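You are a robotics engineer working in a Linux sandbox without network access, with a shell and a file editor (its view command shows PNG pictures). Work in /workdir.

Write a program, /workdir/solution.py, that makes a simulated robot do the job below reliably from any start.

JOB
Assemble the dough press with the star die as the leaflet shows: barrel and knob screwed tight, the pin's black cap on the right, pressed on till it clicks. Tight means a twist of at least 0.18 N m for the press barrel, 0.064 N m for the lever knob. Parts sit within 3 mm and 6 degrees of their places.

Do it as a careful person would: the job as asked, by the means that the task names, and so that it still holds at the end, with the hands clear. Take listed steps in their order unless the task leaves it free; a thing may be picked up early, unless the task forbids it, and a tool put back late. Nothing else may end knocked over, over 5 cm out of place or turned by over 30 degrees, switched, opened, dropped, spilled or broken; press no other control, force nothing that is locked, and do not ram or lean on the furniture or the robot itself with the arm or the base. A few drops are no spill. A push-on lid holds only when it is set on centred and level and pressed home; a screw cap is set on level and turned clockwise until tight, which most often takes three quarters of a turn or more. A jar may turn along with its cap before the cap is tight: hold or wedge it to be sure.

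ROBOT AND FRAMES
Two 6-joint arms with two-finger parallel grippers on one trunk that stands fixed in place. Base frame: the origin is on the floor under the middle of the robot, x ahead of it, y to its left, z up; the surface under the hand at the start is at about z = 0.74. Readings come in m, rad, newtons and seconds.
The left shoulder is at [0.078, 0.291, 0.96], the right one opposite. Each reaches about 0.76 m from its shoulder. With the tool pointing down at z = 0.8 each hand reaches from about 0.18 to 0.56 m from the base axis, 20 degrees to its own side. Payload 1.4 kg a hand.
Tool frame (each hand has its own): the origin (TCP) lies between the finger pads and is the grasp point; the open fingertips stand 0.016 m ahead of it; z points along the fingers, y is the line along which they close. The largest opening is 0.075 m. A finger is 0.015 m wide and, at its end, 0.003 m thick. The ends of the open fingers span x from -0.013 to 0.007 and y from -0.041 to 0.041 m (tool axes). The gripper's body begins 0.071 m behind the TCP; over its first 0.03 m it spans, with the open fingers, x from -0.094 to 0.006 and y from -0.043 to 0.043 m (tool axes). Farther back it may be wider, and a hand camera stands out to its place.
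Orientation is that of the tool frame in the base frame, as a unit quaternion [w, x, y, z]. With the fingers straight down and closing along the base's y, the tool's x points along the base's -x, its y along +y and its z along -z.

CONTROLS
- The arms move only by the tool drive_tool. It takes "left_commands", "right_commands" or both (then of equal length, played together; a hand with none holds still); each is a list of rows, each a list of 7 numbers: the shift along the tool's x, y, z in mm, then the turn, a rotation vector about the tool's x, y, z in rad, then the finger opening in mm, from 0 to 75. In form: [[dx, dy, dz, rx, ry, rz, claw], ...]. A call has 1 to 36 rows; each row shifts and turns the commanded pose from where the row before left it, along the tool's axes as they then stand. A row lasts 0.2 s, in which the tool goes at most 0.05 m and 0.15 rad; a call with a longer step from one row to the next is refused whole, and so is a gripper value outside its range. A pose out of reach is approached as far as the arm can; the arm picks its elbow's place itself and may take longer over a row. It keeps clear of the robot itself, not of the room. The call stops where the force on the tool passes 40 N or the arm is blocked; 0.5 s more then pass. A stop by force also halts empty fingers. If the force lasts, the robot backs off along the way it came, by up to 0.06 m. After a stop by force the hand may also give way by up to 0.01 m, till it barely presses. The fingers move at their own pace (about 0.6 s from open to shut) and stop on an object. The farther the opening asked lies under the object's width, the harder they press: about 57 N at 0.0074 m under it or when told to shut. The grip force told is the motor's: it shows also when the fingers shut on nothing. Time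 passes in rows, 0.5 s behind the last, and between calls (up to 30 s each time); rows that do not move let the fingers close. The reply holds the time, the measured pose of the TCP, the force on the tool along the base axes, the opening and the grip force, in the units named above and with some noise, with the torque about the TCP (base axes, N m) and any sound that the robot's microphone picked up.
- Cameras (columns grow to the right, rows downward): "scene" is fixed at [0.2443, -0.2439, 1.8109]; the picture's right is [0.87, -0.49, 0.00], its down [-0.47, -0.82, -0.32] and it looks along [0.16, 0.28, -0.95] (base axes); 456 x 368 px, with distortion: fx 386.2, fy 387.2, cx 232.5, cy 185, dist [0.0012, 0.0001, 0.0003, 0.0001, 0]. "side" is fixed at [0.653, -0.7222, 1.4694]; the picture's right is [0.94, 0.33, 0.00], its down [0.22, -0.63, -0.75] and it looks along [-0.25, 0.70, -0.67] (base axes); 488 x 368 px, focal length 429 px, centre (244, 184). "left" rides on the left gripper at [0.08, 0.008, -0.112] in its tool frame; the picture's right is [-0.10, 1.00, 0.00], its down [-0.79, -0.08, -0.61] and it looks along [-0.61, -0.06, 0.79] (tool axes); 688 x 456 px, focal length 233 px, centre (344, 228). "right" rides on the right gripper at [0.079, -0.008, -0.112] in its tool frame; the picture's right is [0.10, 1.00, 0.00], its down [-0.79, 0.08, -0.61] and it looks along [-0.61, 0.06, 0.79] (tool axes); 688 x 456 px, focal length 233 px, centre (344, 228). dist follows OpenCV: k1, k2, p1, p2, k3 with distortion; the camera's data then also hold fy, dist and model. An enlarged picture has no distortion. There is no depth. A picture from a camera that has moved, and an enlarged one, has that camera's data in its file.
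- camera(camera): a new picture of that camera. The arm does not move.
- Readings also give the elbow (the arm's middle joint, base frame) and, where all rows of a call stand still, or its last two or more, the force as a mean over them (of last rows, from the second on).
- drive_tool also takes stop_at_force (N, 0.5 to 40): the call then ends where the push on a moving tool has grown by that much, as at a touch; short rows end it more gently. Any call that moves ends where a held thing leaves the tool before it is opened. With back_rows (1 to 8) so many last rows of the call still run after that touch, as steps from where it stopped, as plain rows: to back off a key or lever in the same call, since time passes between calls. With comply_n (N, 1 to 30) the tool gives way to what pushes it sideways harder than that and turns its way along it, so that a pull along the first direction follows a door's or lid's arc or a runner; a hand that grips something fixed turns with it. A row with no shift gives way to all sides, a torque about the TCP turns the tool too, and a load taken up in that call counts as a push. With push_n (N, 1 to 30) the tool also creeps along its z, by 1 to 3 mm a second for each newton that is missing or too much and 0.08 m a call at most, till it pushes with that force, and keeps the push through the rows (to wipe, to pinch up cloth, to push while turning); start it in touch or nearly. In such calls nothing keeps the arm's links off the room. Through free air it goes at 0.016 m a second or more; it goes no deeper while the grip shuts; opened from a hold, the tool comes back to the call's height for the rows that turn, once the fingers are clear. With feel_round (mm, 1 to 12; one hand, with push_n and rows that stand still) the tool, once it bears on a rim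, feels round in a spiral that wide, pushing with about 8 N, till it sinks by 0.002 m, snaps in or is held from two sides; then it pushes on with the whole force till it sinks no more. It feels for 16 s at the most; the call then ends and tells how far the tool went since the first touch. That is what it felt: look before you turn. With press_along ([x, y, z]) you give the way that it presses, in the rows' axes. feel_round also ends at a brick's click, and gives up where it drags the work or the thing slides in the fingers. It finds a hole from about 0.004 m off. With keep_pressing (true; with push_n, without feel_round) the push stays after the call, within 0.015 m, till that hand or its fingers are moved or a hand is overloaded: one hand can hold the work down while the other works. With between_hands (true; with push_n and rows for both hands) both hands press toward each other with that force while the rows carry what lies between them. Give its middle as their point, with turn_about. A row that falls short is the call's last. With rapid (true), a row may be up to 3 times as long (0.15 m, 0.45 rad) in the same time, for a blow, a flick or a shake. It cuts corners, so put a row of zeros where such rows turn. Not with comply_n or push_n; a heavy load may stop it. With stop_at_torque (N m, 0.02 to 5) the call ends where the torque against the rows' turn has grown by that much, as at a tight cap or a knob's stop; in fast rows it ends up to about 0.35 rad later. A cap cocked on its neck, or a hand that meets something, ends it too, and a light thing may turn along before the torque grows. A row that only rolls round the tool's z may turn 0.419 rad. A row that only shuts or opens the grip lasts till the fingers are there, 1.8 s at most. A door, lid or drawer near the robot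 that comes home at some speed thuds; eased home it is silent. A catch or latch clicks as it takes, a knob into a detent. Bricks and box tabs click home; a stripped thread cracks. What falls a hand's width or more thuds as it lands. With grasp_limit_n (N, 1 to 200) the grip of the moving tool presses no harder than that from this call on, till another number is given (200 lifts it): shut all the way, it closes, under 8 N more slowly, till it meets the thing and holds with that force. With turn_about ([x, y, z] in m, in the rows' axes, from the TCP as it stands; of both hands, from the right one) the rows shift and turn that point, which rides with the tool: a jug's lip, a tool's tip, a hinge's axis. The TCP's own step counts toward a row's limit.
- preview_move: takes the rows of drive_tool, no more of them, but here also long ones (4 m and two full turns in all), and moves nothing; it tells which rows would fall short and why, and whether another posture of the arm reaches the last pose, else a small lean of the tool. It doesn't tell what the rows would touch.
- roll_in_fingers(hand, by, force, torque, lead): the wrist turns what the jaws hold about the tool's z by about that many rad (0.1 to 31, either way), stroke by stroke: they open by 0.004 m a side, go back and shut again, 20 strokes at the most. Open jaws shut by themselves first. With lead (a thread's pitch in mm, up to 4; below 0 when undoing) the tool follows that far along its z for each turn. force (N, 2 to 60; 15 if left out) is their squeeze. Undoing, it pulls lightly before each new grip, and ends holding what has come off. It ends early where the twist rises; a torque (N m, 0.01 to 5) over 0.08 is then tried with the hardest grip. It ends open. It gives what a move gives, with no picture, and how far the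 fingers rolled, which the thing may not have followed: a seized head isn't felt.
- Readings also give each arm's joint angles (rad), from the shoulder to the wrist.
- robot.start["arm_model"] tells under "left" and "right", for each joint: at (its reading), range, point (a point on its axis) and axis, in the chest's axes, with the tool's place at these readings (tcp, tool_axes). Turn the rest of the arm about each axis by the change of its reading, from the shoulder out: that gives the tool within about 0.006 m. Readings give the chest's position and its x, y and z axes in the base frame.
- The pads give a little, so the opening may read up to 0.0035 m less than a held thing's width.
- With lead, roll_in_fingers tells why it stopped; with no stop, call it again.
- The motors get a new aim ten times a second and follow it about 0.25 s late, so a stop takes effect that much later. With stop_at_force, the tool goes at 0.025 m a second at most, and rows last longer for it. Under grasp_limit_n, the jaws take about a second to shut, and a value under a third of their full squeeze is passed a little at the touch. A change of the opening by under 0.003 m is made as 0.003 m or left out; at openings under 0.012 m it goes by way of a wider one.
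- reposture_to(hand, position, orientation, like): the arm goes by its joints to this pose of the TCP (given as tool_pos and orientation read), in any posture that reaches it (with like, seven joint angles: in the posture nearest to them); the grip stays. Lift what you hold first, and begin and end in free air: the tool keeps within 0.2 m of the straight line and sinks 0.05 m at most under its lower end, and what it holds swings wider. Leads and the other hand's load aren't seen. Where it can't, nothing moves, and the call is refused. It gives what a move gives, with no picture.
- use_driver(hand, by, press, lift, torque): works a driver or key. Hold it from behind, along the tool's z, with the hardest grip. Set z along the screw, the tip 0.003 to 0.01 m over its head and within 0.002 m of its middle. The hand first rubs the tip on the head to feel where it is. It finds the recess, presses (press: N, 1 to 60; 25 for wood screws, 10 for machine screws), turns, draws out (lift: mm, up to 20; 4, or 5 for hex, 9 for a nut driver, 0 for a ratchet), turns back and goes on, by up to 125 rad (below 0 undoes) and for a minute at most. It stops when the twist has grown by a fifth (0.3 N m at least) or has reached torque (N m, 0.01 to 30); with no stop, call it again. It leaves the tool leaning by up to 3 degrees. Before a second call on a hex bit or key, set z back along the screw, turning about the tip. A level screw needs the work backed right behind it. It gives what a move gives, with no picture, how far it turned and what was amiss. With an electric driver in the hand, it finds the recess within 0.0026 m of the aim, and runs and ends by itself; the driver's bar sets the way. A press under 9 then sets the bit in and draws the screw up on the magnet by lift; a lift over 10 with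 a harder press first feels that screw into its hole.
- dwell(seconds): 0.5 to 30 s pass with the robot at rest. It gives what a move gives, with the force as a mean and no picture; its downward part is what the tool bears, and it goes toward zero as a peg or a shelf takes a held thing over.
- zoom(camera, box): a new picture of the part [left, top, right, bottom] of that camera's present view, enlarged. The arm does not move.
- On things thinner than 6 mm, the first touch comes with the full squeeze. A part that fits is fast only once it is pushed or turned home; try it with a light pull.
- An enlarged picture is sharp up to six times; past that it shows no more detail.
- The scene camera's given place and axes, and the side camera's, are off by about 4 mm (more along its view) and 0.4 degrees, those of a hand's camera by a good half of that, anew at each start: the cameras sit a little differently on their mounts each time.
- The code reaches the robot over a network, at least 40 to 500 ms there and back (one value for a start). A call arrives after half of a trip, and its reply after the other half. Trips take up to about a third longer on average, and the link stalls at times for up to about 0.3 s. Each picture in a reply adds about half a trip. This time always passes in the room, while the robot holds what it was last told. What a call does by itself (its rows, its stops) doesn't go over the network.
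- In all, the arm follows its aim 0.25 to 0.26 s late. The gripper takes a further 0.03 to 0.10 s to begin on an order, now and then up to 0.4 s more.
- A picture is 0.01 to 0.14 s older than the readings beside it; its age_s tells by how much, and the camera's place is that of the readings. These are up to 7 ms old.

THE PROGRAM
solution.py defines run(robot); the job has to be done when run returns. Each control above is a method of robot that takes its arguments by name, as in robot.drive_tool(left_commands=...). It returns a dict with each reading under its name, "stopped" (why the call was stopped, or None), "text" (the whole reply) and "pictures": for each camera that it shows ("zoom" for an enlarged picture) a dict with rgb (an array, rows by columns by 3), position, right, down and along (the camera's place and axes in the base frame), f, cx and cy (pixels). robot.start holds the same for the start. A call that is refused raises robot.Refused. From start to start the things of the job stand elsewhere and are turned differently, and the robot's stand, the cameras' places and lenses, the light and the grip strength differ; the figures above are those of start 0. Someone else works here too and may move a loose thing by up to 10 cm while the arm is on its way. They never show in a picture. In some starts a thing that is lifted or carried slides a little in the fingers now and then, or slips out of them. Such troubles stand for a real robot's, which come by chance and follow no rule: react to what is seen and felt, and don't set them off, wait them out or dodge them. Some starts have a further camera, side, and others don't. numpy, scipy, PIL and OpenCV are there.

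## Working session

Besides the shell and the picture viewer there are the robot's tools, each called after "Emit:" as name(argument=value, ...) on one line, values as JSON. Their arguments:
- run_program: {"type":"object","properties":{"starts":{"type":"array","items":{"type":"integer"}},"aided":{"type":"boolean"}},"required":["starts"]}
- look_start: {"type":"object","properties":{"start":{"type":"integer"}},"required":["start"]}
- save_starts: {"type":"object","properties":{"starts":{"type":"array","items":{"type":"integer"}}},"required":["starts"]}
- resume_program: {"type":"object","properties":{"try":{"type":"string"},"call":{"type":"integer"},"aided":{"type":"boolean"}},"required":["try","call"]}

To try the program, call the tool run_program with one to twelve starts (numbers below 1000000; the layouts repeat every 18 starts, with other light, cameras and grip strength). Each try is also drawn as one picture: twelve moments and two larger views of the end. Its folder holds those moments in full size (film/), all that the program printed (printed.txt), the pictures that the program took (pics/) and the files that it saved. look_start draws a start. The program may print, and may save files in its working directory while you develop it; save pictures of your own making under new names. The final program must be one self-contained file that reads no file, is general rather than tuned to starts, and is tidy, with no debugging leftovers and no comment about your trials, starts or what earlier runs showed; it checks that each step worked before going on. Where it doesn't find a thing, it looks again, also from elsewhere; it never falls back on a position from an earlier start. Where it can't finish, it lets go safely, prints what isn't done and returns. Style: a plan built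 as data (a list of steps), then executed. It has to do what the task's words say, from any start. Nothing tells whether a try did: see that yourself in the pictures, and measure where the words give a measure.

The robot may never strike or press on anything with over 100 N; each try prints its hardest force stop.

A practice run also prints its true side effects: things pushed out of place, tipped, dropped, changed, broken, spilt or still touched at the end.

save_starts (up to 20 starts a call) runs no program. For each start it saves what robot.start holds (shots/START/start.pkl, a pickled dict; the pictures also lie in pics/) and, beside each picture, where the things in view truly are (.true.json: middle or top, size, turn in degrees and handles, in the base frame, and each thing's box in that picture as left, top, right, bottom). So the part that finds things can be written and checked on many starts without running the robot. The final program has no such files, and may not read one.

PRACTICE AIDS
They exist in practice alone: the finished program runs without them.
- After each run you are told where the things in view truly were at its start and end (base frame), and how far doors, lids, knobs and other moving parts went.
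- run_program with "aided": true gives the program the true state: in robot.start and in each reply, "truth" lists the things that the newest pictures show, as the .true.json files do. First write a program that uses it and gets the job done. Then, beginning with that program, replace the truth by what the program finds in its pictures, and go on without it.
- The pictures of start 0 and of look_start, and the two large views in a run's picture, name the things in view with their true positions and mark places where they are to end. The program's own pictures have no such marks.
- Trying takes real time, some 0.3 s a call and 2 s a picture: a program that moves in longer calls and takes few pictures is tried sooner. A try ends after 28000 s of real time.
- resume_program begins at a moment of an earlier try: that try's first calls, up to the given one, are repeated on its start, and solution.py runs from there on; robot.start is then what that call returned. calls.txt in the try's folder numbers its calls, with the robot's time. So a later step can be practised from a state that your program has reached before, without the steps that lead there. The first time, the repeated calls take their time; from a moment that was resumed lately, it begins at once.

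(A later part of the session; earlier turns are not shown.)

```bash
cd /workdir; cat src/e_vision.py src/f_arms.py
```

```text
# ---------------------------------------------------------------- pictures

# Each paint as log(red / green), log(blue / green) and log brightness, all relative to the table top.
PAINTS = {"table": (0.0, 0.0, 0.0), "wood": (0.36, -0.5, -0.25), "white": (0.15, -0.11, 0.15),
          "rust": (0.9, -1.0, -1.0), "orange": (0.78, -0.9, -0.35), "yellow": (0.3, -1.4, -0.3),
          "green": (-0.55, -0.52, -0.8), "red": (1.22, -0.1, -0.75), "blue": (-0.55, 0.5, -0.65),
          "purple": (0.47, 0.55, -0.4), "black": (0.1, -0.05, -1.45), "steel": (0.15, -0.1, -0.3),
          "hand": (0.1, -0.05, -1.1)}
PAINT_INDEX = {name: i for i, name in enumerate(PAINTS)}
PAINT_VALUES = np.array(list(PAINTS.values()))
GREY = np.array([0.13, -0.09])
TABLE_COLOUR = np.array([-0.15, 0.1, 5.05])


def colour_features(rgb):
    log = np.log(rgb + 8.0)
    return np.stack([log[..., 0] - log[..., 1], log[..., 2] - log[..., 1], log.mean(-1)], -1)


def table_colour(rgb):
    """The commonest light, bluish colour of a picture."""
    f = colour_features(cv2.blur(rgb.astype(np.float32), (5, 5))[::3, ::3]).reshape(-1, 3)
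    blueness = f[:, 1] - f[:, 0]
    f = f[(blueness > 0.08) & (blueness < 0.5) & (f[:, 0] < 0) & (f[:, 2] > 4.2)]
    if len(f) < 300:
        return TABLE_COLOUR
    blueness = f[:, 1] - f[:, 0]
    return np.median(f[blueness > np.percentile(blueness, 40)], 0)


def likeness(features, paint, palest=0.35):
    """From 0 to 1: how well colours (relative to the table) agree with paints, which gloss pales and shade darkens."""
    tint, wanted = features[..., :2] - GREY, paint[..., :2] - GREY
    square = (wanted ** 2).sum(-1)
    share = np.clip((tint * wanted).sum(-1) / np.maximum(square, 1e-6), palest, 1.5)
    off = ((tint - share[..., None] * wanted) ** 2).sum(-1) / (0.09 + 0.15 * share * np.sqrt(square)) ** 2
    light = np.maximum(np.abs(features[..., 2] - paint[..., 2] + 0.25) - 0.7, 0)
    return np.exp(-0.5 * (off + (light / 0.3) ** 2))


class View:
    """A picture with its pinhole camera; at is the camera's pose (x right, y down, z along)."""

    def __init__(self, picture, table=None):
        self.rgb = picture["rgb"].astype(np.float32)
        axes = np.array([picture["right"], picture["down"], picture["along"]]).T
        self.at = pose(Rotation.from_matrix(axes).as_matrix(), 1000 * np.array(picture["position"]))
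        self.f = np.array([picture["f"], picture.get("fy", picture["f"])])
        self.centre = np.array([picture["cx"], picture["cy"]]) - 0.5
        self.size = np.array(self.rgb.shape[1::-1])
        self.table = table_colour(self.rgb) if table is None else table

    @property
    def eye(self):
        return self.at[:3, 3]

    def pixels(self, points):
        p = carry(invert(self.at), points)
        return self.centre + self.f * p[..., :2] / np.maximum(p[..., 2:], 1.0)

    def rays(self, pixels):
        p = (np.asarray(pixels, float) - self.centre) / self.f
        return unit(np.concatenate([p, np.ones_like(p[..., :1])], -1)) @ self.at[:3, :3].T

    def at_height(self, pixels, z):
        rays = self.rays(pixels)
        return self.eye + rays * ((z - self.eye[2]) / np.minimum(rays[..., 2:], -1e-3))

    def inside(self, pixels, border=3):
        return ((pixels > border) & (pixels < self.size - 1 - border)).all(-1)

    def sample(self, pixels):
        return cv2.remap(self.rgb, pixels.astype(np.float32), None, cv2.INTER_LINEAR, borderMode=cv2.BORDER_REPLICATE)

    def features(self, rgb):
        return colour_features(rgb) - self.table

    def cast(self, bodies, pixels):
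        """For each pixel the distance to the nearest of the bodies' shapes, that shape's number and its paint."""
        rays = self.rays(pixels)
        depth, number, paint = np.full(len(rays), np.inf), np.full(len(rays), -1), np.zeros(len(rays), int)
        numbers = itertools.count()
        for body in bodies:
            eye, local = carry(invert(body.at), self.eye), rays @ body.at[:3, :3]
            for shape, index in zip(body.shapes, numbers):
                middle = shape.corners.mean(0)
                room = ((middle - eye) ** 2).sum() - ((shape.corners - middle) ** 2).sum(1).max()
                near = np.flatnonzero(local @ (middle - eye) > (np.sqrt(room) if room > 0 else -np.inf))
                if len(near):
                    t = shape.hit(eye, local[near])
                    first = near[t < depth[near]]
                    depth[first], number[first], paint[first] = t[t < depth[near]], index, PAINT_INDEX[shape.paint]
        return depth, number, paint

    def cover(self, body, others):
        """How well the picture has a body's colours where it should show, and the share of it that should."""
        pixels = self.pixels(body.corners())
        low, high = np.clip(pixels.min(0), -self.size, 2 * self.size), np.clip(pixels.max(0), -self.size, 2 * self.size)
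        grid = np.stack(np.meshgrid(*np.linspace(low, high, 30).T), -1).reshape(-1, 2)
        whole = (self.cast([body], grid)[1] >= 0).sum()
        _, number, paint = self.cast([body] + others, grid)
        shown = (number >= 0) & (number < len(body.shapes)) & self.inside(grid)
        if shown.sum() < 5:
            return 0.0, 0.0
        features = self.features(self.sample(grid[None, shown])[0])
        return float(likeness(features, PAINT_VALUES[paint[shown]]).mean()), shown.sum() / whole


class Outline:
    """The edges of a body that a view should show, and how strongly the picture has them at offsets beside."""

    def __init__(self, view, body, others, reach, spacing=4.0):
        eye = carry(invert(body.at), view.eye)
        step = max(spacing * np.linalg.norm(body.corners().mean(0) - view.eye) / view.f[0], 0.6)
        points, tangents, owners = map(np.concatenate, zip(*[(p, t, np.full(len(p), i)) for i, shape in enumerate(body.shapes)
                                                             for p, t in shape.edges(eye, step)]))
        world = carry(body.at, points)
        pixels = view.pixels(world)
        normals = unit(view.pixels(carry(body.at, points + 0.1 * tangents)) - pixels)[:, ::-1] * [1, -1]
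        keep = view.inside(pixels) & ((world - view.eye) @ view.at[:3, 2] > 20)
        points, world, pixels, normals, owners = points[keep], world[keep], pixels[keep], normals[keep], owners[keep]
        depth, number, paint = (found.reshape(3, -1) for found in
                                view.cast([body] + others, np.concatenate([pixels + k * normals for k in (-2.5, 0, 2.5)])))
        ahead, own = np.linalg.norm(world - view.eye, axis=1) - depth, number == owners
        convex, smooth = np.array([(isinstance(shape, Convex), shape.smooth) for shape in body.shapes])[owners].T
        keep = ((ahead[1] < 1.0) | (own[1] & convex)) & ((ahead < 6) | own).all(0) & own.any(0) & ~(smooth & own.all(0))
        self.view, self.reach = view, reach
        self.points, self.pixels, self.normals = points[keep], pixels[keep], normals[keep]
        self.paints = paint[[0, 2]][:, keep]
        self.worth = np.where(self.paints[0] == self.paints[1], 0.3, 1.0)
        self.scores, self.offsets = self.search() if keep.any() else np.zeros((2, 0, 2 * reach + 1))

    def search(self):
        steps = np.arange(-self.reach - 3, self.reach + 4)
        line = self.pixels[:, None] + steps[:, None] * self.normals[:, None]
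        tangents = self.normals[:, None, ::-1] * [1, -1]
        rgb = np.mean([self.view.sample(line + k * tangents) for k in (-2, -1, 0, 1, 2)], 0)
        slope = np.linalg.norm(rgb[:, 2:] - rgb[:, :-2], axis=2)
        before, peak, after = slope[:, 1:-3], slope[:, 2:-2], slope[:, 3:-1]
        offsets = steps[3:-3] + np.clip(0.5 * (after - before) / np.maximum(2 * peak - before - after, 1e-3), -0.5, 0.5)
        features = self.view.features(0.5 * (rgb[:, 1:] + rgb[:, :-1]))
        a, b = features[:, :-5], features[:, 5:]
        paint_a, paint_b = PAINT_VALUES[self.paints][:, :, None]
        fits = [np.where((index == 0)[:, None], np.maximum(likeness(f, p), 0.7 * (1 - likeness(f, other))), likeness(f, p, 0.2))
                for index, f, p, other in ((self.paints[0], a, paint_a, paint_b), (self.paints[1], b, paint_b, paint_a))]
        wanted = paint_b - paint_a
        wanted[..., 2] *= np.where(np.linalg.norm(wanted[..., :2], axis=-1) < 0.45, 0.2, 0.0)
        change = ((b - a) * [1, 1, 0.3] * unit(wanted)).sum(2) / (0.05 + 0.15 * np.linalg.norm(wanted, axis=-1))
        contrast = np.where((self.worth < 1)[:, None], np.abs(b - a)[..., 2] / 0.08, change)
        scores = (0.25 + 0.75 * np.sqrt(fits[0] * fits[1])) * np.clip(contrast, 0, 1) * peak / (peak + 5)
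        scores *= peak / np.maximum(cv2.dilate(peak, np.ones((1, 7))), 1e-3)
        return scores * (peak >= before) * (peak > after) * self.view.inside(line[:, 3:-3], 1), offsets

    def moved(self, at):
        """How far the edges lie from where they were sought if the body is at this pose."""
        return ((self.view.pixels(carry(at, self.points)) - self.pixels) * self.normals).sum(1)

    def rates(self, at, modes):
        base = self.moved(at)
        return np.stack([(self.moved(at @ step_pose(0.01 * mode)) - base) * 100 for mode in modes], 1)

    def nearest(self, moved, width):
        gaps = self.offsets - moved[:, None]
        merit = self.scores * np.exp(-0.5 * (gaps / width) ** 2)
        best = np.arange(len(gaps)), merit.argmax(1)
        return gaps[best], merit[best]


def freedom(shifts, turns, frame=None):
    """Ways a body may be off, one row for each: shifts (mm) and turns (degrees) about a frame given in the body's."""
    frame = np.eye(4) if frame is None else frame
    sizes = np.r_[np.broadcast_to(shifts, 3), np.broadcast_to(turns, 3) * DEG]
    return np.array([1000 * step_between(np.eye(4), frame @ step_pose(0.001 * row) @ invert(frame))
                     for row in np.diag(sizes) if row.any()])


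class Fit:
    """The pose at which a body's edges best meet those in some views."""

    def __init__(self, views, body, modes, others=(), search=True):
        self.views, self.shapes, self.modes, self.others = views, body.shapes, modes, list(others)
        self.guess, self.amounts, self.support, self.count = body.at, np.zeros(len(modes)), 0.0, 0
        self.covariance = np.eye(len(modes))
        if search:
            self.search()
        for reach, widths in ((8, (4, 3, 2, 2)), (5, (2, 1.5, 1.2, 1, 1))):
            self.refine(reach, widths)
        self.cover, self.shown = views[0].cover(Body(self.shapes, self.at), self.others)
        self.good = self.support > 0.42 and self.count > 15 and self.cover > 0.4

    @property
    def at(self):
        return self.guess @ step_pose(self.amounts @ self.modes)

    @property
    def remaining(self):
        return self.modes.T @ self.covariance @ self.modes

    def outlines(self, reach, spacing=4.0):
        found = [Outline(view, Body(self.shapes, self.at), self.others, reach, spacing) for view in self.views]
        return [o for o in found if len(o.points) > 3]

    def search(self):
        """Tries many poses within the body's freedom, in rounds that close in on the best."""
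        rng = np.random.default_rng(0)
        for spread in (1.0, 0.4):
            outlines = self.outlines(36, 6.0)
            if not outlines:
                return
            rates = np.concatenate([o.rates(self.at, self.modes) for o in outlines])
            scores = np.concatenate([o.scores * o.worth[:, None] for o in outlines]).astype(np.float32)
            scores = np.pad(scores, ((0, 0), (12, 12)))
            tries, typical = np.zeros((1, len(self.modes))), np.sqrt((rates ** 2).sum(1).mean())
            for size in spread * np.array([1.0, 0.4, 0.15]):
                blur = float(np.clip(0.2 * size * typical, 1.2, 4.0))
                soft = cv2.GaussianBlur(scores, (0, 1), blur) * blur * 2.5
                tries = np.r_[tries, tries[rng.integers(len(tries), size=1500)] + size * rng.normal(size=(1500, len(self.modes)))]
                columns = np.clip(np.rint(tries @ rates.T).astype(int) + 48, 0, 96)
                merit = np.minimum(soft, 0.8)[np.arange(len(soft)), columns].mean(1)
                tries = tries[np.argsort(0.004 * ((tries + self.amounts) ** 2).sum(1) - merit)[:12]]
            self.amounts = self.amounts + tries[0]

    def refine(self, reach, widths):
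        outlines = self.outlines(reach)
        if not outlines:
            self.support = 0.0
            return
        rates = np.concatenate([o.rates(self.at, self.modes) for o in outlines])
        worth = np.concatenate([o.worth for o in outlines])
        for width in widths:
            gaps, merit = map(np.concatenate, zip(*[o.nearest(o.moved(self.at), width) for o in outlines]))
            weights = merit * worth / (1.5 * width) ** 2
            self.covariance = np.linalg.inv(rates.T @ (rates * weights[:, None]) + np.eye(len(self.modes)))
            self.amounts = self.amounts + self.covariance @ (rates.T @ (weights * gaps) - self.amounts)
        self.support, self.count = float(np.average(np.minimum(merit / 0.4, 1), weights=worth)), len(worth)


# ---------------------------------------------------------------- where the hands truly are

def root(covariance):
    """Rows whose sum, each taken a normally distributed number of times, has this covariance."""
    return np.linalg.cholesky(covariance).T


def spread(shifts, turns_in_degrees):
    return np.diag(np.r_[np.broadcast_to(shifts, 3), np.broadcast_to(turns_in_degrees, 3) * DEG] ** 2)


class Calibration:
    """A Kalman filter for what the readings miss, fed by views of the stand.

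    For each arm it holds the joints' offsets and gains, the foot's place and the camera's mount; then the stand's place.
    """
    ARM_SPREAD = np.r_[np.array([1, 1, 1, 2.5, 2, 2.5]) * DEG, [0.012] * 6, 6, 6, 3, 2.2, 2.2, 2.2, [0.25 * DEG] * 3]
    TYPICAL_JOINTS = np.array([0, 0.7, -0.2, 0.8, 0, 0])
    SLICES = {"left": slice(0, 21), "right": slice(21, 42)}

    def __init__(self):
        self.state = np.zeros(45)
        self.covariance = np.diag(np.r_[self.ARM_SPREAD, self.ARM_SPREAD, 0, 0, 0] ** 2)

    def frames(self, hand, joints, state=None):
        own = (self.state if state is None else state)[self.SLICES[hand]]
        true_joints = joints + own[:6] + own[6:12] * (joints - self.TYPICAL_JOINTS)
        return [shift(*own[12:15]) @ frame for frame in joint_frames(hand, true_joints)]

    def joints(self, hand, tool):
        """What the joints read when the tool truly is at this pose."""
        own = self.state[self.SLICES[hand]]
        return (joints_for(hand, shift(*-own[12:15]) @ tool) - own[:6] + own[6:12] * self.TYPICAL_JOINTS) / (1 + own[6:12])

    def camera(self, arm, state=None):
        own = (self.state if state is None else state)[self.SLICES[arm.hand]]
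        return self.frames(arm.hand, arm.joints, state)[-1] @ arm.mount @ step_pose(own[15:21])

    def set_stand(self, at, doubt):
        self.state[42:] = at[0, 3], at[1, 3], yaw_of(at)
        self.covariance[42:], self.covariance[:, 42:] = 0, 0
        self.doubt_stand(doubt)

    def doubt_stand(self, doubt):
        self.covariance[42:, 42:] += np.diag([doubt, doubt, doubt / 100]) ** 2

    def stand(self, state=None):
        return on_table(*(self.state if state is None else state)[42:])

    def rates(self, sight):
        """How a pose in a camera's frame, given as a function of the state, changes with the state."""
        base = sight(self.state)
        return np.array([step_between(base, sight(self.state + step)) for step in 1e-4 * np.eye(45)]).T * 1e4

    def doubt(self, sight):
        rates = self.rates(sight)
        return rates @ self.covariance @ rates.T + spread(0.7, 0.2)

    def learn(self, sight, seen, doubt, remaining):
        """Takes in a seen pose, whose covariance was doubt before the fit and is remaining after it."""
        rates, before = self.rates(sight), self.state
        gain = self.covariance @ rates.T @ np.linalg.inv(doubt)
        for _ in range(3):
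            self.state = before + gain @ (step_between(sight(self.state), seen) + rates @ (self.state - before))
        self.covariance = self.covariance - gain @ (doubt - remaining) @ gain.T


# ---------------------------------------------------------------- the arms

OPEN = 75.0
STIFFNESS = np.array([80, 80, 80, 10, 10, 10])


class Lag:
    """How far each joint rests behind its aim: a bias, and the trail of its friction against its last motion."""

    def __init__(self):
        self.state = np.c_[np.zeros(6), [0.005, 0.012, 0.009, 0.008, 0.006, 0.006]]
        self.covariance = np.tile(np.diag([0.008, 0.003]) ** 2, (6, 1, 1))

    def at(self, signs):
        return self.state[:, 0] + signs * self.state[:, 1]

    def doubt_bias(self):
        self.covariance[:, 0, 0] += 0.015 ** 2

    def learn(self, signs, moved, lags):
        surprises = lags - self.at(signs)
        for j in np.flatnonzero((signs * moved > 0.002) | (signs * surprises > 0.004)):
            rates, doubt = np.array([1, signs[j]]), self.covariance[j] + np.eye(2) * 0.001 ** 2
            variance = rates @ doubt @ rates + 0.0035 ** 2
            gain = doubt @ rates / variance
            self.state[j] += gain * np.clip(surprises[j], -2.5 * variance ** 0.5, 2.5 * variance ** 0.5)
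            self.covariance[j] = doubt - np.outer(gain, rates @ doubt)


class Arm:
    """An arm's readings, the joint angles it was last told (aim), and the part that it holds, in the tool frame."""

    def __init__(self, hand, start, calibration):
        self.hand, self.calibration, self.lag = hand, calibration, Lag()
        self.read(start)
        self.aim, self.claw, self.part, self.width, self.load = self.joints, OPEN, None, 0.0, None
        self.mount = invert(tool_at(hand, self.joints)) @ View(start["pictures"][hand]).at

    def read(self, reply):
        side = SIDES[self.hand]
        joints = (np.delete(reply[self.hand + "_joint angles"], 2) - np.pi / 2 * np.array([0, 0, 1, 0, 1, 0])) * [-side, 1, 1, 1, side, -side]
        place = tool_at(self.hand, joints)[:3, 3]
        rates = jacobian(self.hand, joints, place)[:3]
        self.joints = joints + np.linalg.pinv(rates) @ (reply[self.hand + "_tool_pos"] - place / 1000)
        self.gap = 1000 * reply[self.hand + "_finger_gap"]
        self.force, self.torque = np.array(reply[self.hand + "_force"]), np.array(reply[self.hand + "_torque"])

    @property
    def tool(self):
        return self.calibration.frames(self.hand, self.joints)[-1]

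    @property
    def tip(self):
        """The point of the held part that goes in first, in the tool frame."""
        return carry(self.load.at, (0, 72 if self.part == "lever" else 0, 0))

    def joints_for(self, tool):
        return self.calibration.joints(self.hand, tool)

    def balls(self, joints, gap=None, load=None):
        """For a stack of postures, the balls that cover the arm, its hand and a load."""
        frames = self.calibration.frames(self.hand, np.atleast_2d(joints))
        carried = hand_balls(max(self.gap, self.claw) if gap is None else gap)
        carried = carried if load is None else np.r_[carried, load.balls()]
        return np.concatenate([carry_balls(frames[-1], carried), link_balls(frames)], 1)

    def gaps(self, balls):
        """The free space between each ball and this arm."""
        own = self.balls(self.joints, load=self.load)[0]
        own = np.r_[own[own[:, 3] > 5], own[own[:, 3] <= 5][::5] + [0, 0, 0, 5]]
        out, reach = np.full(len(balls), ROOMY), balls[:, 3:] + 50 + ROOMY
        near = np.flatnonzero(((balls[:, :3] > own[:, :3].min(0) - reach) & (balls[:, :3] < own[:, :3].max(0) + reach)).all(1))
        if len(near):
            out[near] = np.minimum((cdist(balls[near, :3], own[:, :3]) - own[:, 3]).min(1) - balls[near, 3], ROOMY)
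        return out

    def line(self, tool, pace=10.0, about=(0, 0, 0)):
        """Postures, one a row, that take a point of the tool straight to its place at that pose, pace mm a row."""
        a, b = self.tool @ shift(*about), tool @ shift(*about)
        step = step_between(a, b)
        count = int(max(np.linalg.norm(step[:3]), 250 * np.linalg.norm(step[3:])) / pace) + 1
        return self.joints_for(np.array([a @ step_pose(step * (i + 1) / count) for i in range(count)]) @ invert(shift(*about)))

    def lead(self, path, knock=0.0):
        """Aims that make the joints follow a path in spite of friction, and the way in which each turns last.

        Slight knocks keep slow joints from sticking.
        """
        path = np.r_[[self.joints], path]
        signs = np.sign(np.diff(path, axis=0)) * (np.ptp(path, axis=0) > 0.002)
        signs = np.r_[signs[:1], signs]
        aims = path + self.lag.at(signs)
        if knock:
            aims = np.r_[aims + knock * signs * (-1) ** np.arange(len(aims))[::-1, None], aims[-1:]]
        return aims, signs[-1]

    def strain(self, joints, force, about=(0, 0, 0), torque=(0, 0, 0)):
        """How far the aim has to lie beyond a posture for a point of the tool to exert a force (base axes)."""
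        rates = jacobian(self.hand, joints, carry(tool_at(self.hand, joints), about))
        return rates.T @ np.r_[force, torque] / STIFFNESS

    def paced(self, aims):
        """The aims, with more between them where a step is too long for a row."""
        aims = np.r_[[self.aim], aims]
        counts = (row_lengths(self.hand, aims) / 47).astype(int) + 1
        return np.concatenate([np.linspace(a, b, count + 1)[1:] for a, b, count in zip(aims, aims[1:], counts)])

    def rows(self, aims):
        tools = tool_at(self.hand, np.r_[[self.aim], aims])
        return [[*map(float, step_between(a, b)), float(self.claw)] for a, b in zip(tools, tools[1:])]


def row_lengths(hand, postures):
    """The tool's steps between postures in mm, with turns counted as the robot limits them."""
    tools = tool_at(hand, postures)
    steps = np.array([step_between(a, b) for a, b in zip(tools, tools[1:])])
    return np.maximum(np.linalg.norm(steps[:, :3], axis=1), 333 * np.linalg.norm(steps[:, 3:], axis=1))


def eased(hand, postures, pace):
    """Postures, one a row, that lead through the given ones with a soft start and stop, at most pace mm a row."""
    fine = np.concatenate([postures[:1]] + [np.linspace(a, b, 13)[1:] for a, b in zip(postures, postures[1:])])
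    way = np.r_[0, np.cumsum(row_lengths(hand, fine) + 1e-6)]
    speeds = np.ones(int(way[-1] / pace) + 2)
    speeds[[0, -1]] = 0.5
    marks = np.cumsum(speeds) / speeds.sum() * way[-1]
    return np.stack([np.interp(marks, way, column) for column in fine.T], 1)
```

```bash
cd /workdir; cat src/g_cell.py src/h_grips.py
```

```text
# ---------------------------------------------------------------- moving and looking

class Cell:
    """The robot and what it knows of the things before it."""

    def __init__(self, robot):
        self.robot, self.calibration = robot, Calibration()
        self.arms = {hand: Arm(hand, robot.start, self.calibration) for hand in SIDES}
        self.table_colours = {name: View(picture).table for name, picture in robot.start["pictures"].items()}
        self.loose, self.mounted, self.clutter = {}, {}, []
        self.random, self.heard = np.random.default_rng(0), ""

    @property
    def stand(self):
        return self.calibration.stand()

    def other(self, arm):
        return next(other for other in self.arms.values() if other is not arm)

    def bodies(self, without=()):
        """The parts that no hand holds. Loose ones are known in the base frame, mounted ones in the stand's."""
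        poses = {"stand": self.stand, **self.loose, **{name: self.stand @ at for name, at in self.mounted.items()}}
        held = [arm.part for arm in self.arms.values()]
        return [Body(SHAPES[name], at) for name, at in poses.items() if name not in without and name not in held]

    def clearance(self, arm, joints, gap=None, load=None, without=(), alone=False):
        """For each posture, the free space to the things around and that to the table."""
        balls = arm.balls(joints, gap, load)
        flat = balls.reshape(-1, 4)
        things = self.bodies(without) + self.clutter + [ROOM] + ([] if alone else [self.other(arm)])
        gaps = np.min([thing.gaps(flat) for thing in things], 0).reshape(balls.shape[:2])
        return gaps.min(1), (balls[..., 2] - balls[..., 3]).min(1) - TABLE_Z

    # ------------------------------------------------------------ moves

    def drive(self, aims, **options):
        """Plays aims for one arm or both, a row each; returns why it was stopped, if it was."""
        if not all(np.isfinite(path).all() and joint_room(path).min() > -0.15 for path in aims.values()):
            raise Trouble("a move leads out of reach")
        aims = {arm: arm.paced(path) for arm, path in aims.items()}
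        count = max(map(len, aims.values()))
        aims = {arm: np.r_[path, np.repeat(path[-1:], count - len(path), 0)] for arm, path in aims.items()}
        for first in range(0, count, 36):
            pieces = {arm: path[first:first + 36] for arm, path in aims.items()}
            reply = self.robot.drive_tool(**{arm.hand + "_commands": arm.rows(piece) for arm, piece in pieces.items()}, **options)
            self.take_in(reply)
            for arm, piece in pieces.items():
                arm.aim = piece[-1]
                if reply["stopped"]:
                    arm.aim = arm.joints
                    arm.lag.doubt_bias()
            if reply["stopped"]:
                return reply["stopped"]
        return None

    def take_in(self, reply):
        self.heard += reply["text"]
        for arm in self.arms.values():
            if arm.hand + "_tool_pos" in reply:
                arm.read(reply)

    def move(self, arm, path, knock=0.0, free=False):
        """Follows postures; a slow move through free air also tells how the joints lag."""
        before, (aims, signs) = arm.joints, arm.lead(path, knock)
        stopped = self.drive({arm: aims})
        if stopped:
            raise Trouble(f"the {arm.hand} arm was stopped: {stopped}")
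        if free:
            arm.lag.learn(signs, arm.joints - before, arm.aim - arm.joints)

    def glide(self, arm, tool, pace=3.0, about=(0, 0, 0), free=True):
        self.move(arm, arm.line(tool, pace, about), 0.004, free)

    def settle(self, arm, tool, within=1.5, about=(0, 0, 8)):
        """Goes straight to a pose in free air until a point of the tool is near enough; returns how far off it is."""
        def off():
            return np.linalg.norm((carry(arm.tool, about) - carry(tool, about)) * [1, 1, 0.7])

        if off() > 20:
            self.move(arm, arm.line(blend(arm.tool, tool, 1 - 9 / off()), 12, about), free=True)
        for _ in range(4):
            self.glide(arm, tool, about=about)
            if off() < within:
                break
        return off()

    def relax(self, arm):
        """Takes the strain out of an arm."""
        self.drive({arm: np.linspace(arm.aim, arm.joints + arm.lag.at(0), 4)[1:]})

    def set_claw(self, arm, claw, **options):
        arm.claw = claw
        self.drive({arm: np.array([arm.aim])}, **options)

    def is_free(self, arm, postures, ends):
        """Whether a path keeps its distance, which may be less near its ends."""
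        path = np.r_[postures[:1], eased(arm.hand, postures, 14.0)]
        if joint_room(path).min() < min(0.02, joint_room(postures[[0, -1]]).min() - 1e-6):
            return False
        way = 14.0 * np.arange(len(path))
        need = np.minimum(np.minimum(ends[0] + 0.1 * way, ends[1] + 0.1 * way[::-1]) - 3, 16)
        return all((np.minimum(*self.clearance(arm, path[i::4], load=arm.load)) >= need[i::4]).all()
                   for i in range(min(4, len(path))))

    def route(self, arm, goal):
        """Postures to pass through on a free way to a goal posture."""
        start = arm.joints
        ends = np.minimum(*self.clearance(arm, np.array([start, goal]), load=arm.load))
        if self.is_free(arm, np.array([start, goal]), ends):
            return np.array([start, goal])
        for count, size in ((1, 0.12), (2, 0.12), (1, 0.3), (2, 0.25), (3, 0.3), (2, 0.5)):
            shares = np.sort(self.random.uniform(-0.1, 1.1, (150, count, 1)), 1).clip(0, 1)
            vias = start + shares * (goal - start) + size * (self.random.normal(size=(150, count, 6)) - [0, 0.8, 0, 0.6, 0, 0])
            routes = sorted((np.r_[[start], via, [goal]] for via in vias if joint_room(via).min() > 0.05),
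                            key=lambda postures: np.linalg.norm(np.diff(postures, axis=0) * [2, 2, 1.5, 1, 1, 0.7], axis=1).sum())
            for postures in routes[:70]:
                if (np.minimum(*self.clearance(arm, postures[1:-1], load=arm.load)).min() > 18
                        and self.is_free(arm, postures, ends)):
                    return postures
        raise Trouble(f"no free way for the {arm.hand} arm")

    def travel(self, arm, tool, pace=38.0):
        goal = arm.joints_for(tool)
        if joint_room(goal) < 0:
            raise Trouble("a place is out of reach")
        self.move(arm, eased(arm.hand, self.route(arm, goal), pace))

    # ------------------------------------------------------------ looks

    def picture(self, camera, whole=None, points=None, most=3.0):
        """A new view from a camera; given its whole view and some points, enlarged on these."""
        if points is not None:
            pixels = whole.pixels(points)
            low, high = np.clip(pixels.min(0), 0, whole.size), np.clip(pixels.max(0), 0, whole.size)
            size = whole.size * max(((high - low) / whole.size).max(), 1 / most)
            if size[0] < 0.85 * whole.size[0]:
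                corner = np.clip((low + high - size) / 2, 0, whole.size - size)
                box = [int(v) for v in (*corner, *(corner + size))]
                return View(self.robot.zoom(camera=camera, box=box)["pictures"]["zoom"], self.table_colours[camera])
        return View(self.robot.camera(camera=camera)["pictures"][camera], self.table_colours[camera])

    def blank_view(self, arm):
        view = View(self.robot.start["pictures"][arm.hand], self.table_colours[arm.hand])
        view.at = self.calibration.camera(arm)
        return view

    def look(self, arm, bodies=None, margin=12.0, most=3.0):
        """A view from a hand's camera, enlarged on some bodies."""
        points = None
        if bodies:
            corners = np.concatenate([body.corners() for body in bodies])
            points = np.concatenate([corners + step for step in margin * np.r_[np.eye(3), -np.eye(3)]])
        view = self.picture(arm.hand, self.blank_view(arm), points, most)
        view.at = self.calibration.camera(arm)
        return view

    def hiding(self, without):
        """All that may hide a part from a camera."""
        hands = [Body(hand_shapes(arm.gap), arm.tool) for arm in self.arms.values()]
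        loads = [Body(arm.load.shapes, arm.tool @ arm.load.at) for arm in self.arms.values() if arm.load and arm.part not in without]
        return self.bodies(without) + hands + loads

    def sight(self, arm, view, shapes, place, own_doubt, without, least=0.0):
        """Fits shapes whose pose is a function of the calibration's state, and learns from it. Returns the pose or None."""
        def relative(state):
            return invert(self.calibration.camera(arm, state)) @ place(state)

        view.at = self.calibration.camera(arm)
        doubt = self.calibration.doubt(relative) + own_doubt
        fit = Fit([view], Body(shapes, place(self.calibration.state)), root(doubt), self.hiding(without))
        if not fit.good or fit.support < least:
            return None
        seen = invert(view.at) @ fit.at
        self.calibration.learn(relative, seen, doubt, fit.remaining)
        view.at = self.calibration.camera(arm)
        return view.at @ seen

    def see_stand(self, arm, view=None):
        view = view or self.look(arm, [Body(SHAPES["stand"], self.stand)])
        return self.sight(arm, view, SHAPES["stand"], self.calibration.stand, spread(0.3, 0.2), ["stand"], 0.55)

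    def see_loose(self, arm, name, doubt=5.0, view=None):
        at = self.loose[name]
        view = view or self.look(arm, [Body(SHAPES[name], at)], 2.5 * doubt + 6)
        middle = on_table(*Body(SHAPES[name], at).corners().mean(0)[:2])
        modes = freedom((doubt, doubt, 0), (0, 0, doubt), invert(at) @ middle)
        seen = self.sight(arm, view, SHAPES[name], lambda state: at, modes.T @ modes, [name])
        if seen is not None:
            moved = seen @ invert(at) @ middle
            self.loose[name] = on_table(*moved[:2, 3], yaw_of(moved)) @ invert(middle) @ at
        return seen

    def see_mounted(self, arm, name, at, shifts=2.0, tilts=2.0):
        """Where a part that should be at this pose in the stand's frame is seen to be, or None."""
        stand = self.see_stand(arm)
        if stand is None:
            return None
        body = Body(SHAPES[name], stand @ at)
        view = self.look(arm, [body], 6 + 2 * np.max(shifts))
        fit = Fit([view], body, freedom(shifts, (tilts, tilts, tilts)), self.hiding([name]))
        return invert(stand) @ fit.at if fit.good else None

    def see_load(self, arm, view=None, doubt=1.0):
        """Measures how the held part sits in the fingers; False if it is not seen there."""
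        body = Body(arm.load.shapes, arm.tool @ arm.load.at)
        view = view or self.look(arm, [body], 6 * doubt + 4, 5.0)
        view.at = self.calibration.camera(arm)
        modes = freedom(np.array([2 * doubt, 1.5, 2 * doubt]), (0.7, 2 * doubt, 0.7), invert(arm.load.at))
        fit = Fit([view], body, modes, self.hiding([arm.part]))
        if not fit.good:
            return False
        arm.load.at = invert(arm.tool) @ fit.at
        return True


# ---------------------------------------------------------------- how the parts are held

ROLLS = turns(EZ, np.arange(24) * -15 * DEG)
HOVER = 45.0


def holds(width, point, depth, tilts, liked=25, headings=(0,), dislike=0.0):
    """Ways to hold a part: the middle of the pads, depth along the fingers, meets a point of it."""
    return [(shift(*point) @ down(heading * DEG, tilt * DEG) @ shift(2.5, 0, -depth), width, dislike + 0.003 * abs(tilt - liked))
            for tilt in tilts for heading in headings]


class Handling:
    """The ways to hold a part; those of makeshift only serve to shift it on the table."""

    def __init__(self, ways, makeshift=(), squeeze=30.0, lift=HOVER, spare=26.0, rolls=ROLLS):
        self.holds, self.widths, self.dislike = map(np.array, zip(*ways, *makeshift))
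        self.proper = np.arange(len(self.holds)) < len(ways)
        self.squeeze, self.lift, self.rolls = squeeze, lift, rolls
        self.wide, self.slack = min(self.widths[0] + spare, OPEN), self.widths[0] + 12


HANDLING = {
    "dish": Handling(holds(54, (0, 0, 14), 6, range(0, 51, 10)) + holds(54, (0, 0, 15), 9, range(0, 51, 10), dislike=0.08), squeeze=25.0),
    "die": Handling(holds(43, (0, 0, 11), 11.5, range(0, 46, 5))),
    "barrel": Handling(holds(49.5, (0, 0, 50), 4, range(-60, 141, 10))
                       + holds(49.5, (0, 0, 46), 11, range(-60, 141, 10), dislike=0.05), spare=15.0),
    "piston": Handling(holds(24, (0, 0, 66), 6, range(0, 71, 10))),
    "lever": Handling([way for y in (0, 20, -20) for way in
                       holds(16, (0, y, 11.5), 9, range(-20, 41, 10), headings=(90, -90), dislike=0.001 * abs(y))],
                      holds(8, STUD + 6 * EZ, 12, (15, 30), headings=range(0, 360, 30), dislike=0.25),
                      squeeze=45.0, rolls=ROLLS[:1]),
    "pin": Handling(holds(22, (0, 0, 63), 10, range(0, 56, 5)), squeeze=60.0, lift=60.0),
    "cap": Handling(holds(22, (0, 0, 11), 10, range(0, 46, 5)), squeeze=60.0),
    "knob": Handling(holds(34, (0, 0, 17), 7, range(0, 61, 10))),
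    "post": Handling([way for z in (110, 130) for way in
                      holds(35.6, (0, 79.4, z), 3, range(10, 81, 10), liked=55, headings=(0, 180))],
                     squeeze=40.0, spare=22.0, rolls=turns(EZ, [0])),
    "nudge": Handling([(shift(0, -2.3, 10) @ down(90 * DEG, tilt * DEG) @ turn(EZ, roll * DEG) @ shift(z=-16), 0, 0.003 * abs(tilt - 40))
                       for tilt in range(25, 66, 10) for roll in (90, -90)], rolls=ROLLS[:1]),
}


def comfort(*postures):
    """A mark for a set of postures: positive if all of them keep clear of the joints' ends."""
    room = np.min([joint_room(joints) for joints in postures], 0)
    bent = np.nan_to_num(np.abs(postures[0][..., 4:]) @ [0.06, 0.04])
    return np.where(room > 0.07, 0.5 + np.minimum(room, 0.35) - bent, 0.0)


def rate_stances(cell, arm, tools, back, gap, without=(), tries=24):
    """Marks for tool poses (holds by rolls) that are reached along a line from back; 0 where one cannot be."""
    flat = tools.reshape(-1, 4, 4)
    postures = [arm.joints_for(shift(*back * share) @ flat) for share in (0, 0.4, 1)]
    marks = comfort(*postures) * (carry_balls(flat, HAND_BALLS) @ [0, 0, 1, -1] > TABLE_Z).all(1)
    rank = np.argsort(np.argsort(-marks.reshape(tools.shape[:2]), 1), 1).ravel()
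    marks[rank >= tries] = 0
    for joints in postures:
        left = np.flatnonzero(marks > 0)
        if len(left):
            around, above = cell.clearance(arm, joints[left], gap, without=without, alone=True)
            marks[left] = np.where((around > 2) & (above > 1), marks[left] - 0.012 * np.maximum(12 - around, 0) / 2, 0)
    return marks.reshape(tools.shape[:2])


class Stances:
    """For a part at a pose, the best tool pose and its mark for each arm and hold."""

    def __init__(self, cell, name, at, back, gap, without=(), tries=24):
        handling, self.at = HANDLING[name], at
        tools = at @ handling.rolls[None] @ handling.holds[:, None]
        marks = np.array([rate_stances(cell, arm, tools, np.asarray(back, float), gap, without, tries) for arm in cell.arms.values()])
        self.marks = np.where(marks.max(2) > 0, marks.max(2) - handling.dislike, 0)
        self.tools = tools[np.arange(len(tools)), marks.argmax(2)]


def lying(name, x, y, yaw):
    """The pose of a round part that lies on its side with its middle here and its top toward yaw."""
    height, middle, tilt = LYING[name]
    return on_table(x, y, yaw) @ shift(z=height) @ turn(EY, tilt * DEG) @ shift(z=-middle)


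LYING = {"barrel": (25.5, 35, 93)}


def free_spots(cell, name, radius):
    """Places where a part can be put down for a new grip: one near each arm and one between them."""
    grid = np.array(list(itertools.product(range(290, 561, 15), range(-330, 331, 15))), float)
    balls = np.c_[grid, np.full(len(grid), TABLE_Z + 12), np.full(len(grid), radius + 25.0)]
    room = np.min([thing.gaps(balls) for thing in cell.bodies([name]) + cell.clutter], 0)
    reach = np.array([np.hypot(grid[:, 0] - 60, grid[:, 1] - 300 * side) for side in SIDES.values()])
    strains = [np.abs(reach[0] - 350), np.abs(reach[1] - 350), reach.max(0) - 350]
    return [grid[np.argmax(np.minimum(room, 20) + 10 * np.minimum(room + 12, 0) - 0.25 * strain)] for strain in strains]


def resting_poses(cell, name):
    yaws = np.arange(0, 360, 20) * DEG
    if name == "lever":
        return [on_table(x, y, yaw) for x, y in free_spots(cell, name, 60) for yaw in yaws]
    spots = free_spots(cell, name, 35 if name == "barrel" else 22)
    poses = [on_table(x, y) for x, y in spots if name != "pin"]
    return poses + [lying(name, x, y, yaw) for x, y in spots for yaw in yaws if name in LYING]


class Carry:
    """One arm's way with a part: the hold, the tool poses at both ends, and where it rests if this is not yet its seat."""

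    def __init__(self, cell, name, start, end, marks, rest=None):
        index = np.unravel_index(marks.argmax(), marks.shape)
        self.name, self.arm, self.mark, self.rest = name, list(cell.arms.values())[index[0]], marks.max(), rest
        self.hold, self.width = HANDLING[name].holds[index[1]], HANDLING[name].widths[index[1]]
        self.start, self.end = start.tools[index], end.tools[index]


def plan_carry(cell, name, seat):
    """The next carry that brings a loose part to the stances at its seat, by way of up to two rests if need be."""
    handling = HANDLING[name]
    start = Stances(cell, name, cell.loose[name], handling.lift * EZ, handling.wide)
    onward = seat.marks * handling.proper
    best = Carry(cell, name, start, seat, np.minimum(start.marks, onward))
    if best.mark > 0.4:
        return best
    rests = [Stances(cell, name, at, HOVER * EZ, handling.wide, [name], tries=2) for at in resting_poses(cell, name)]
    rests = [rest for rest in rests if min(body.gaps(Body(SHAPES[name], rest.at).balls()).min()
                                           for body in cell.bodies([name]) + cell.clutter) > 10]
    for _ in range(2):
        through = [np.minimum(rest.marks, np.minimum(rest.marks, onward).max()) * 0.75 for rest in rests]
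        for rest, marks in zip(rests, through):
            best = max(best, Carry(cell, name, start, rest, np.minimum(start.marks, marks), rest.at), key=lambda c: c.mark)
        onward = np.max(through + [onward], 0)
    if best.mark <= 0:
        raise Trouble(f"no way to take the {name}")
    return best
```

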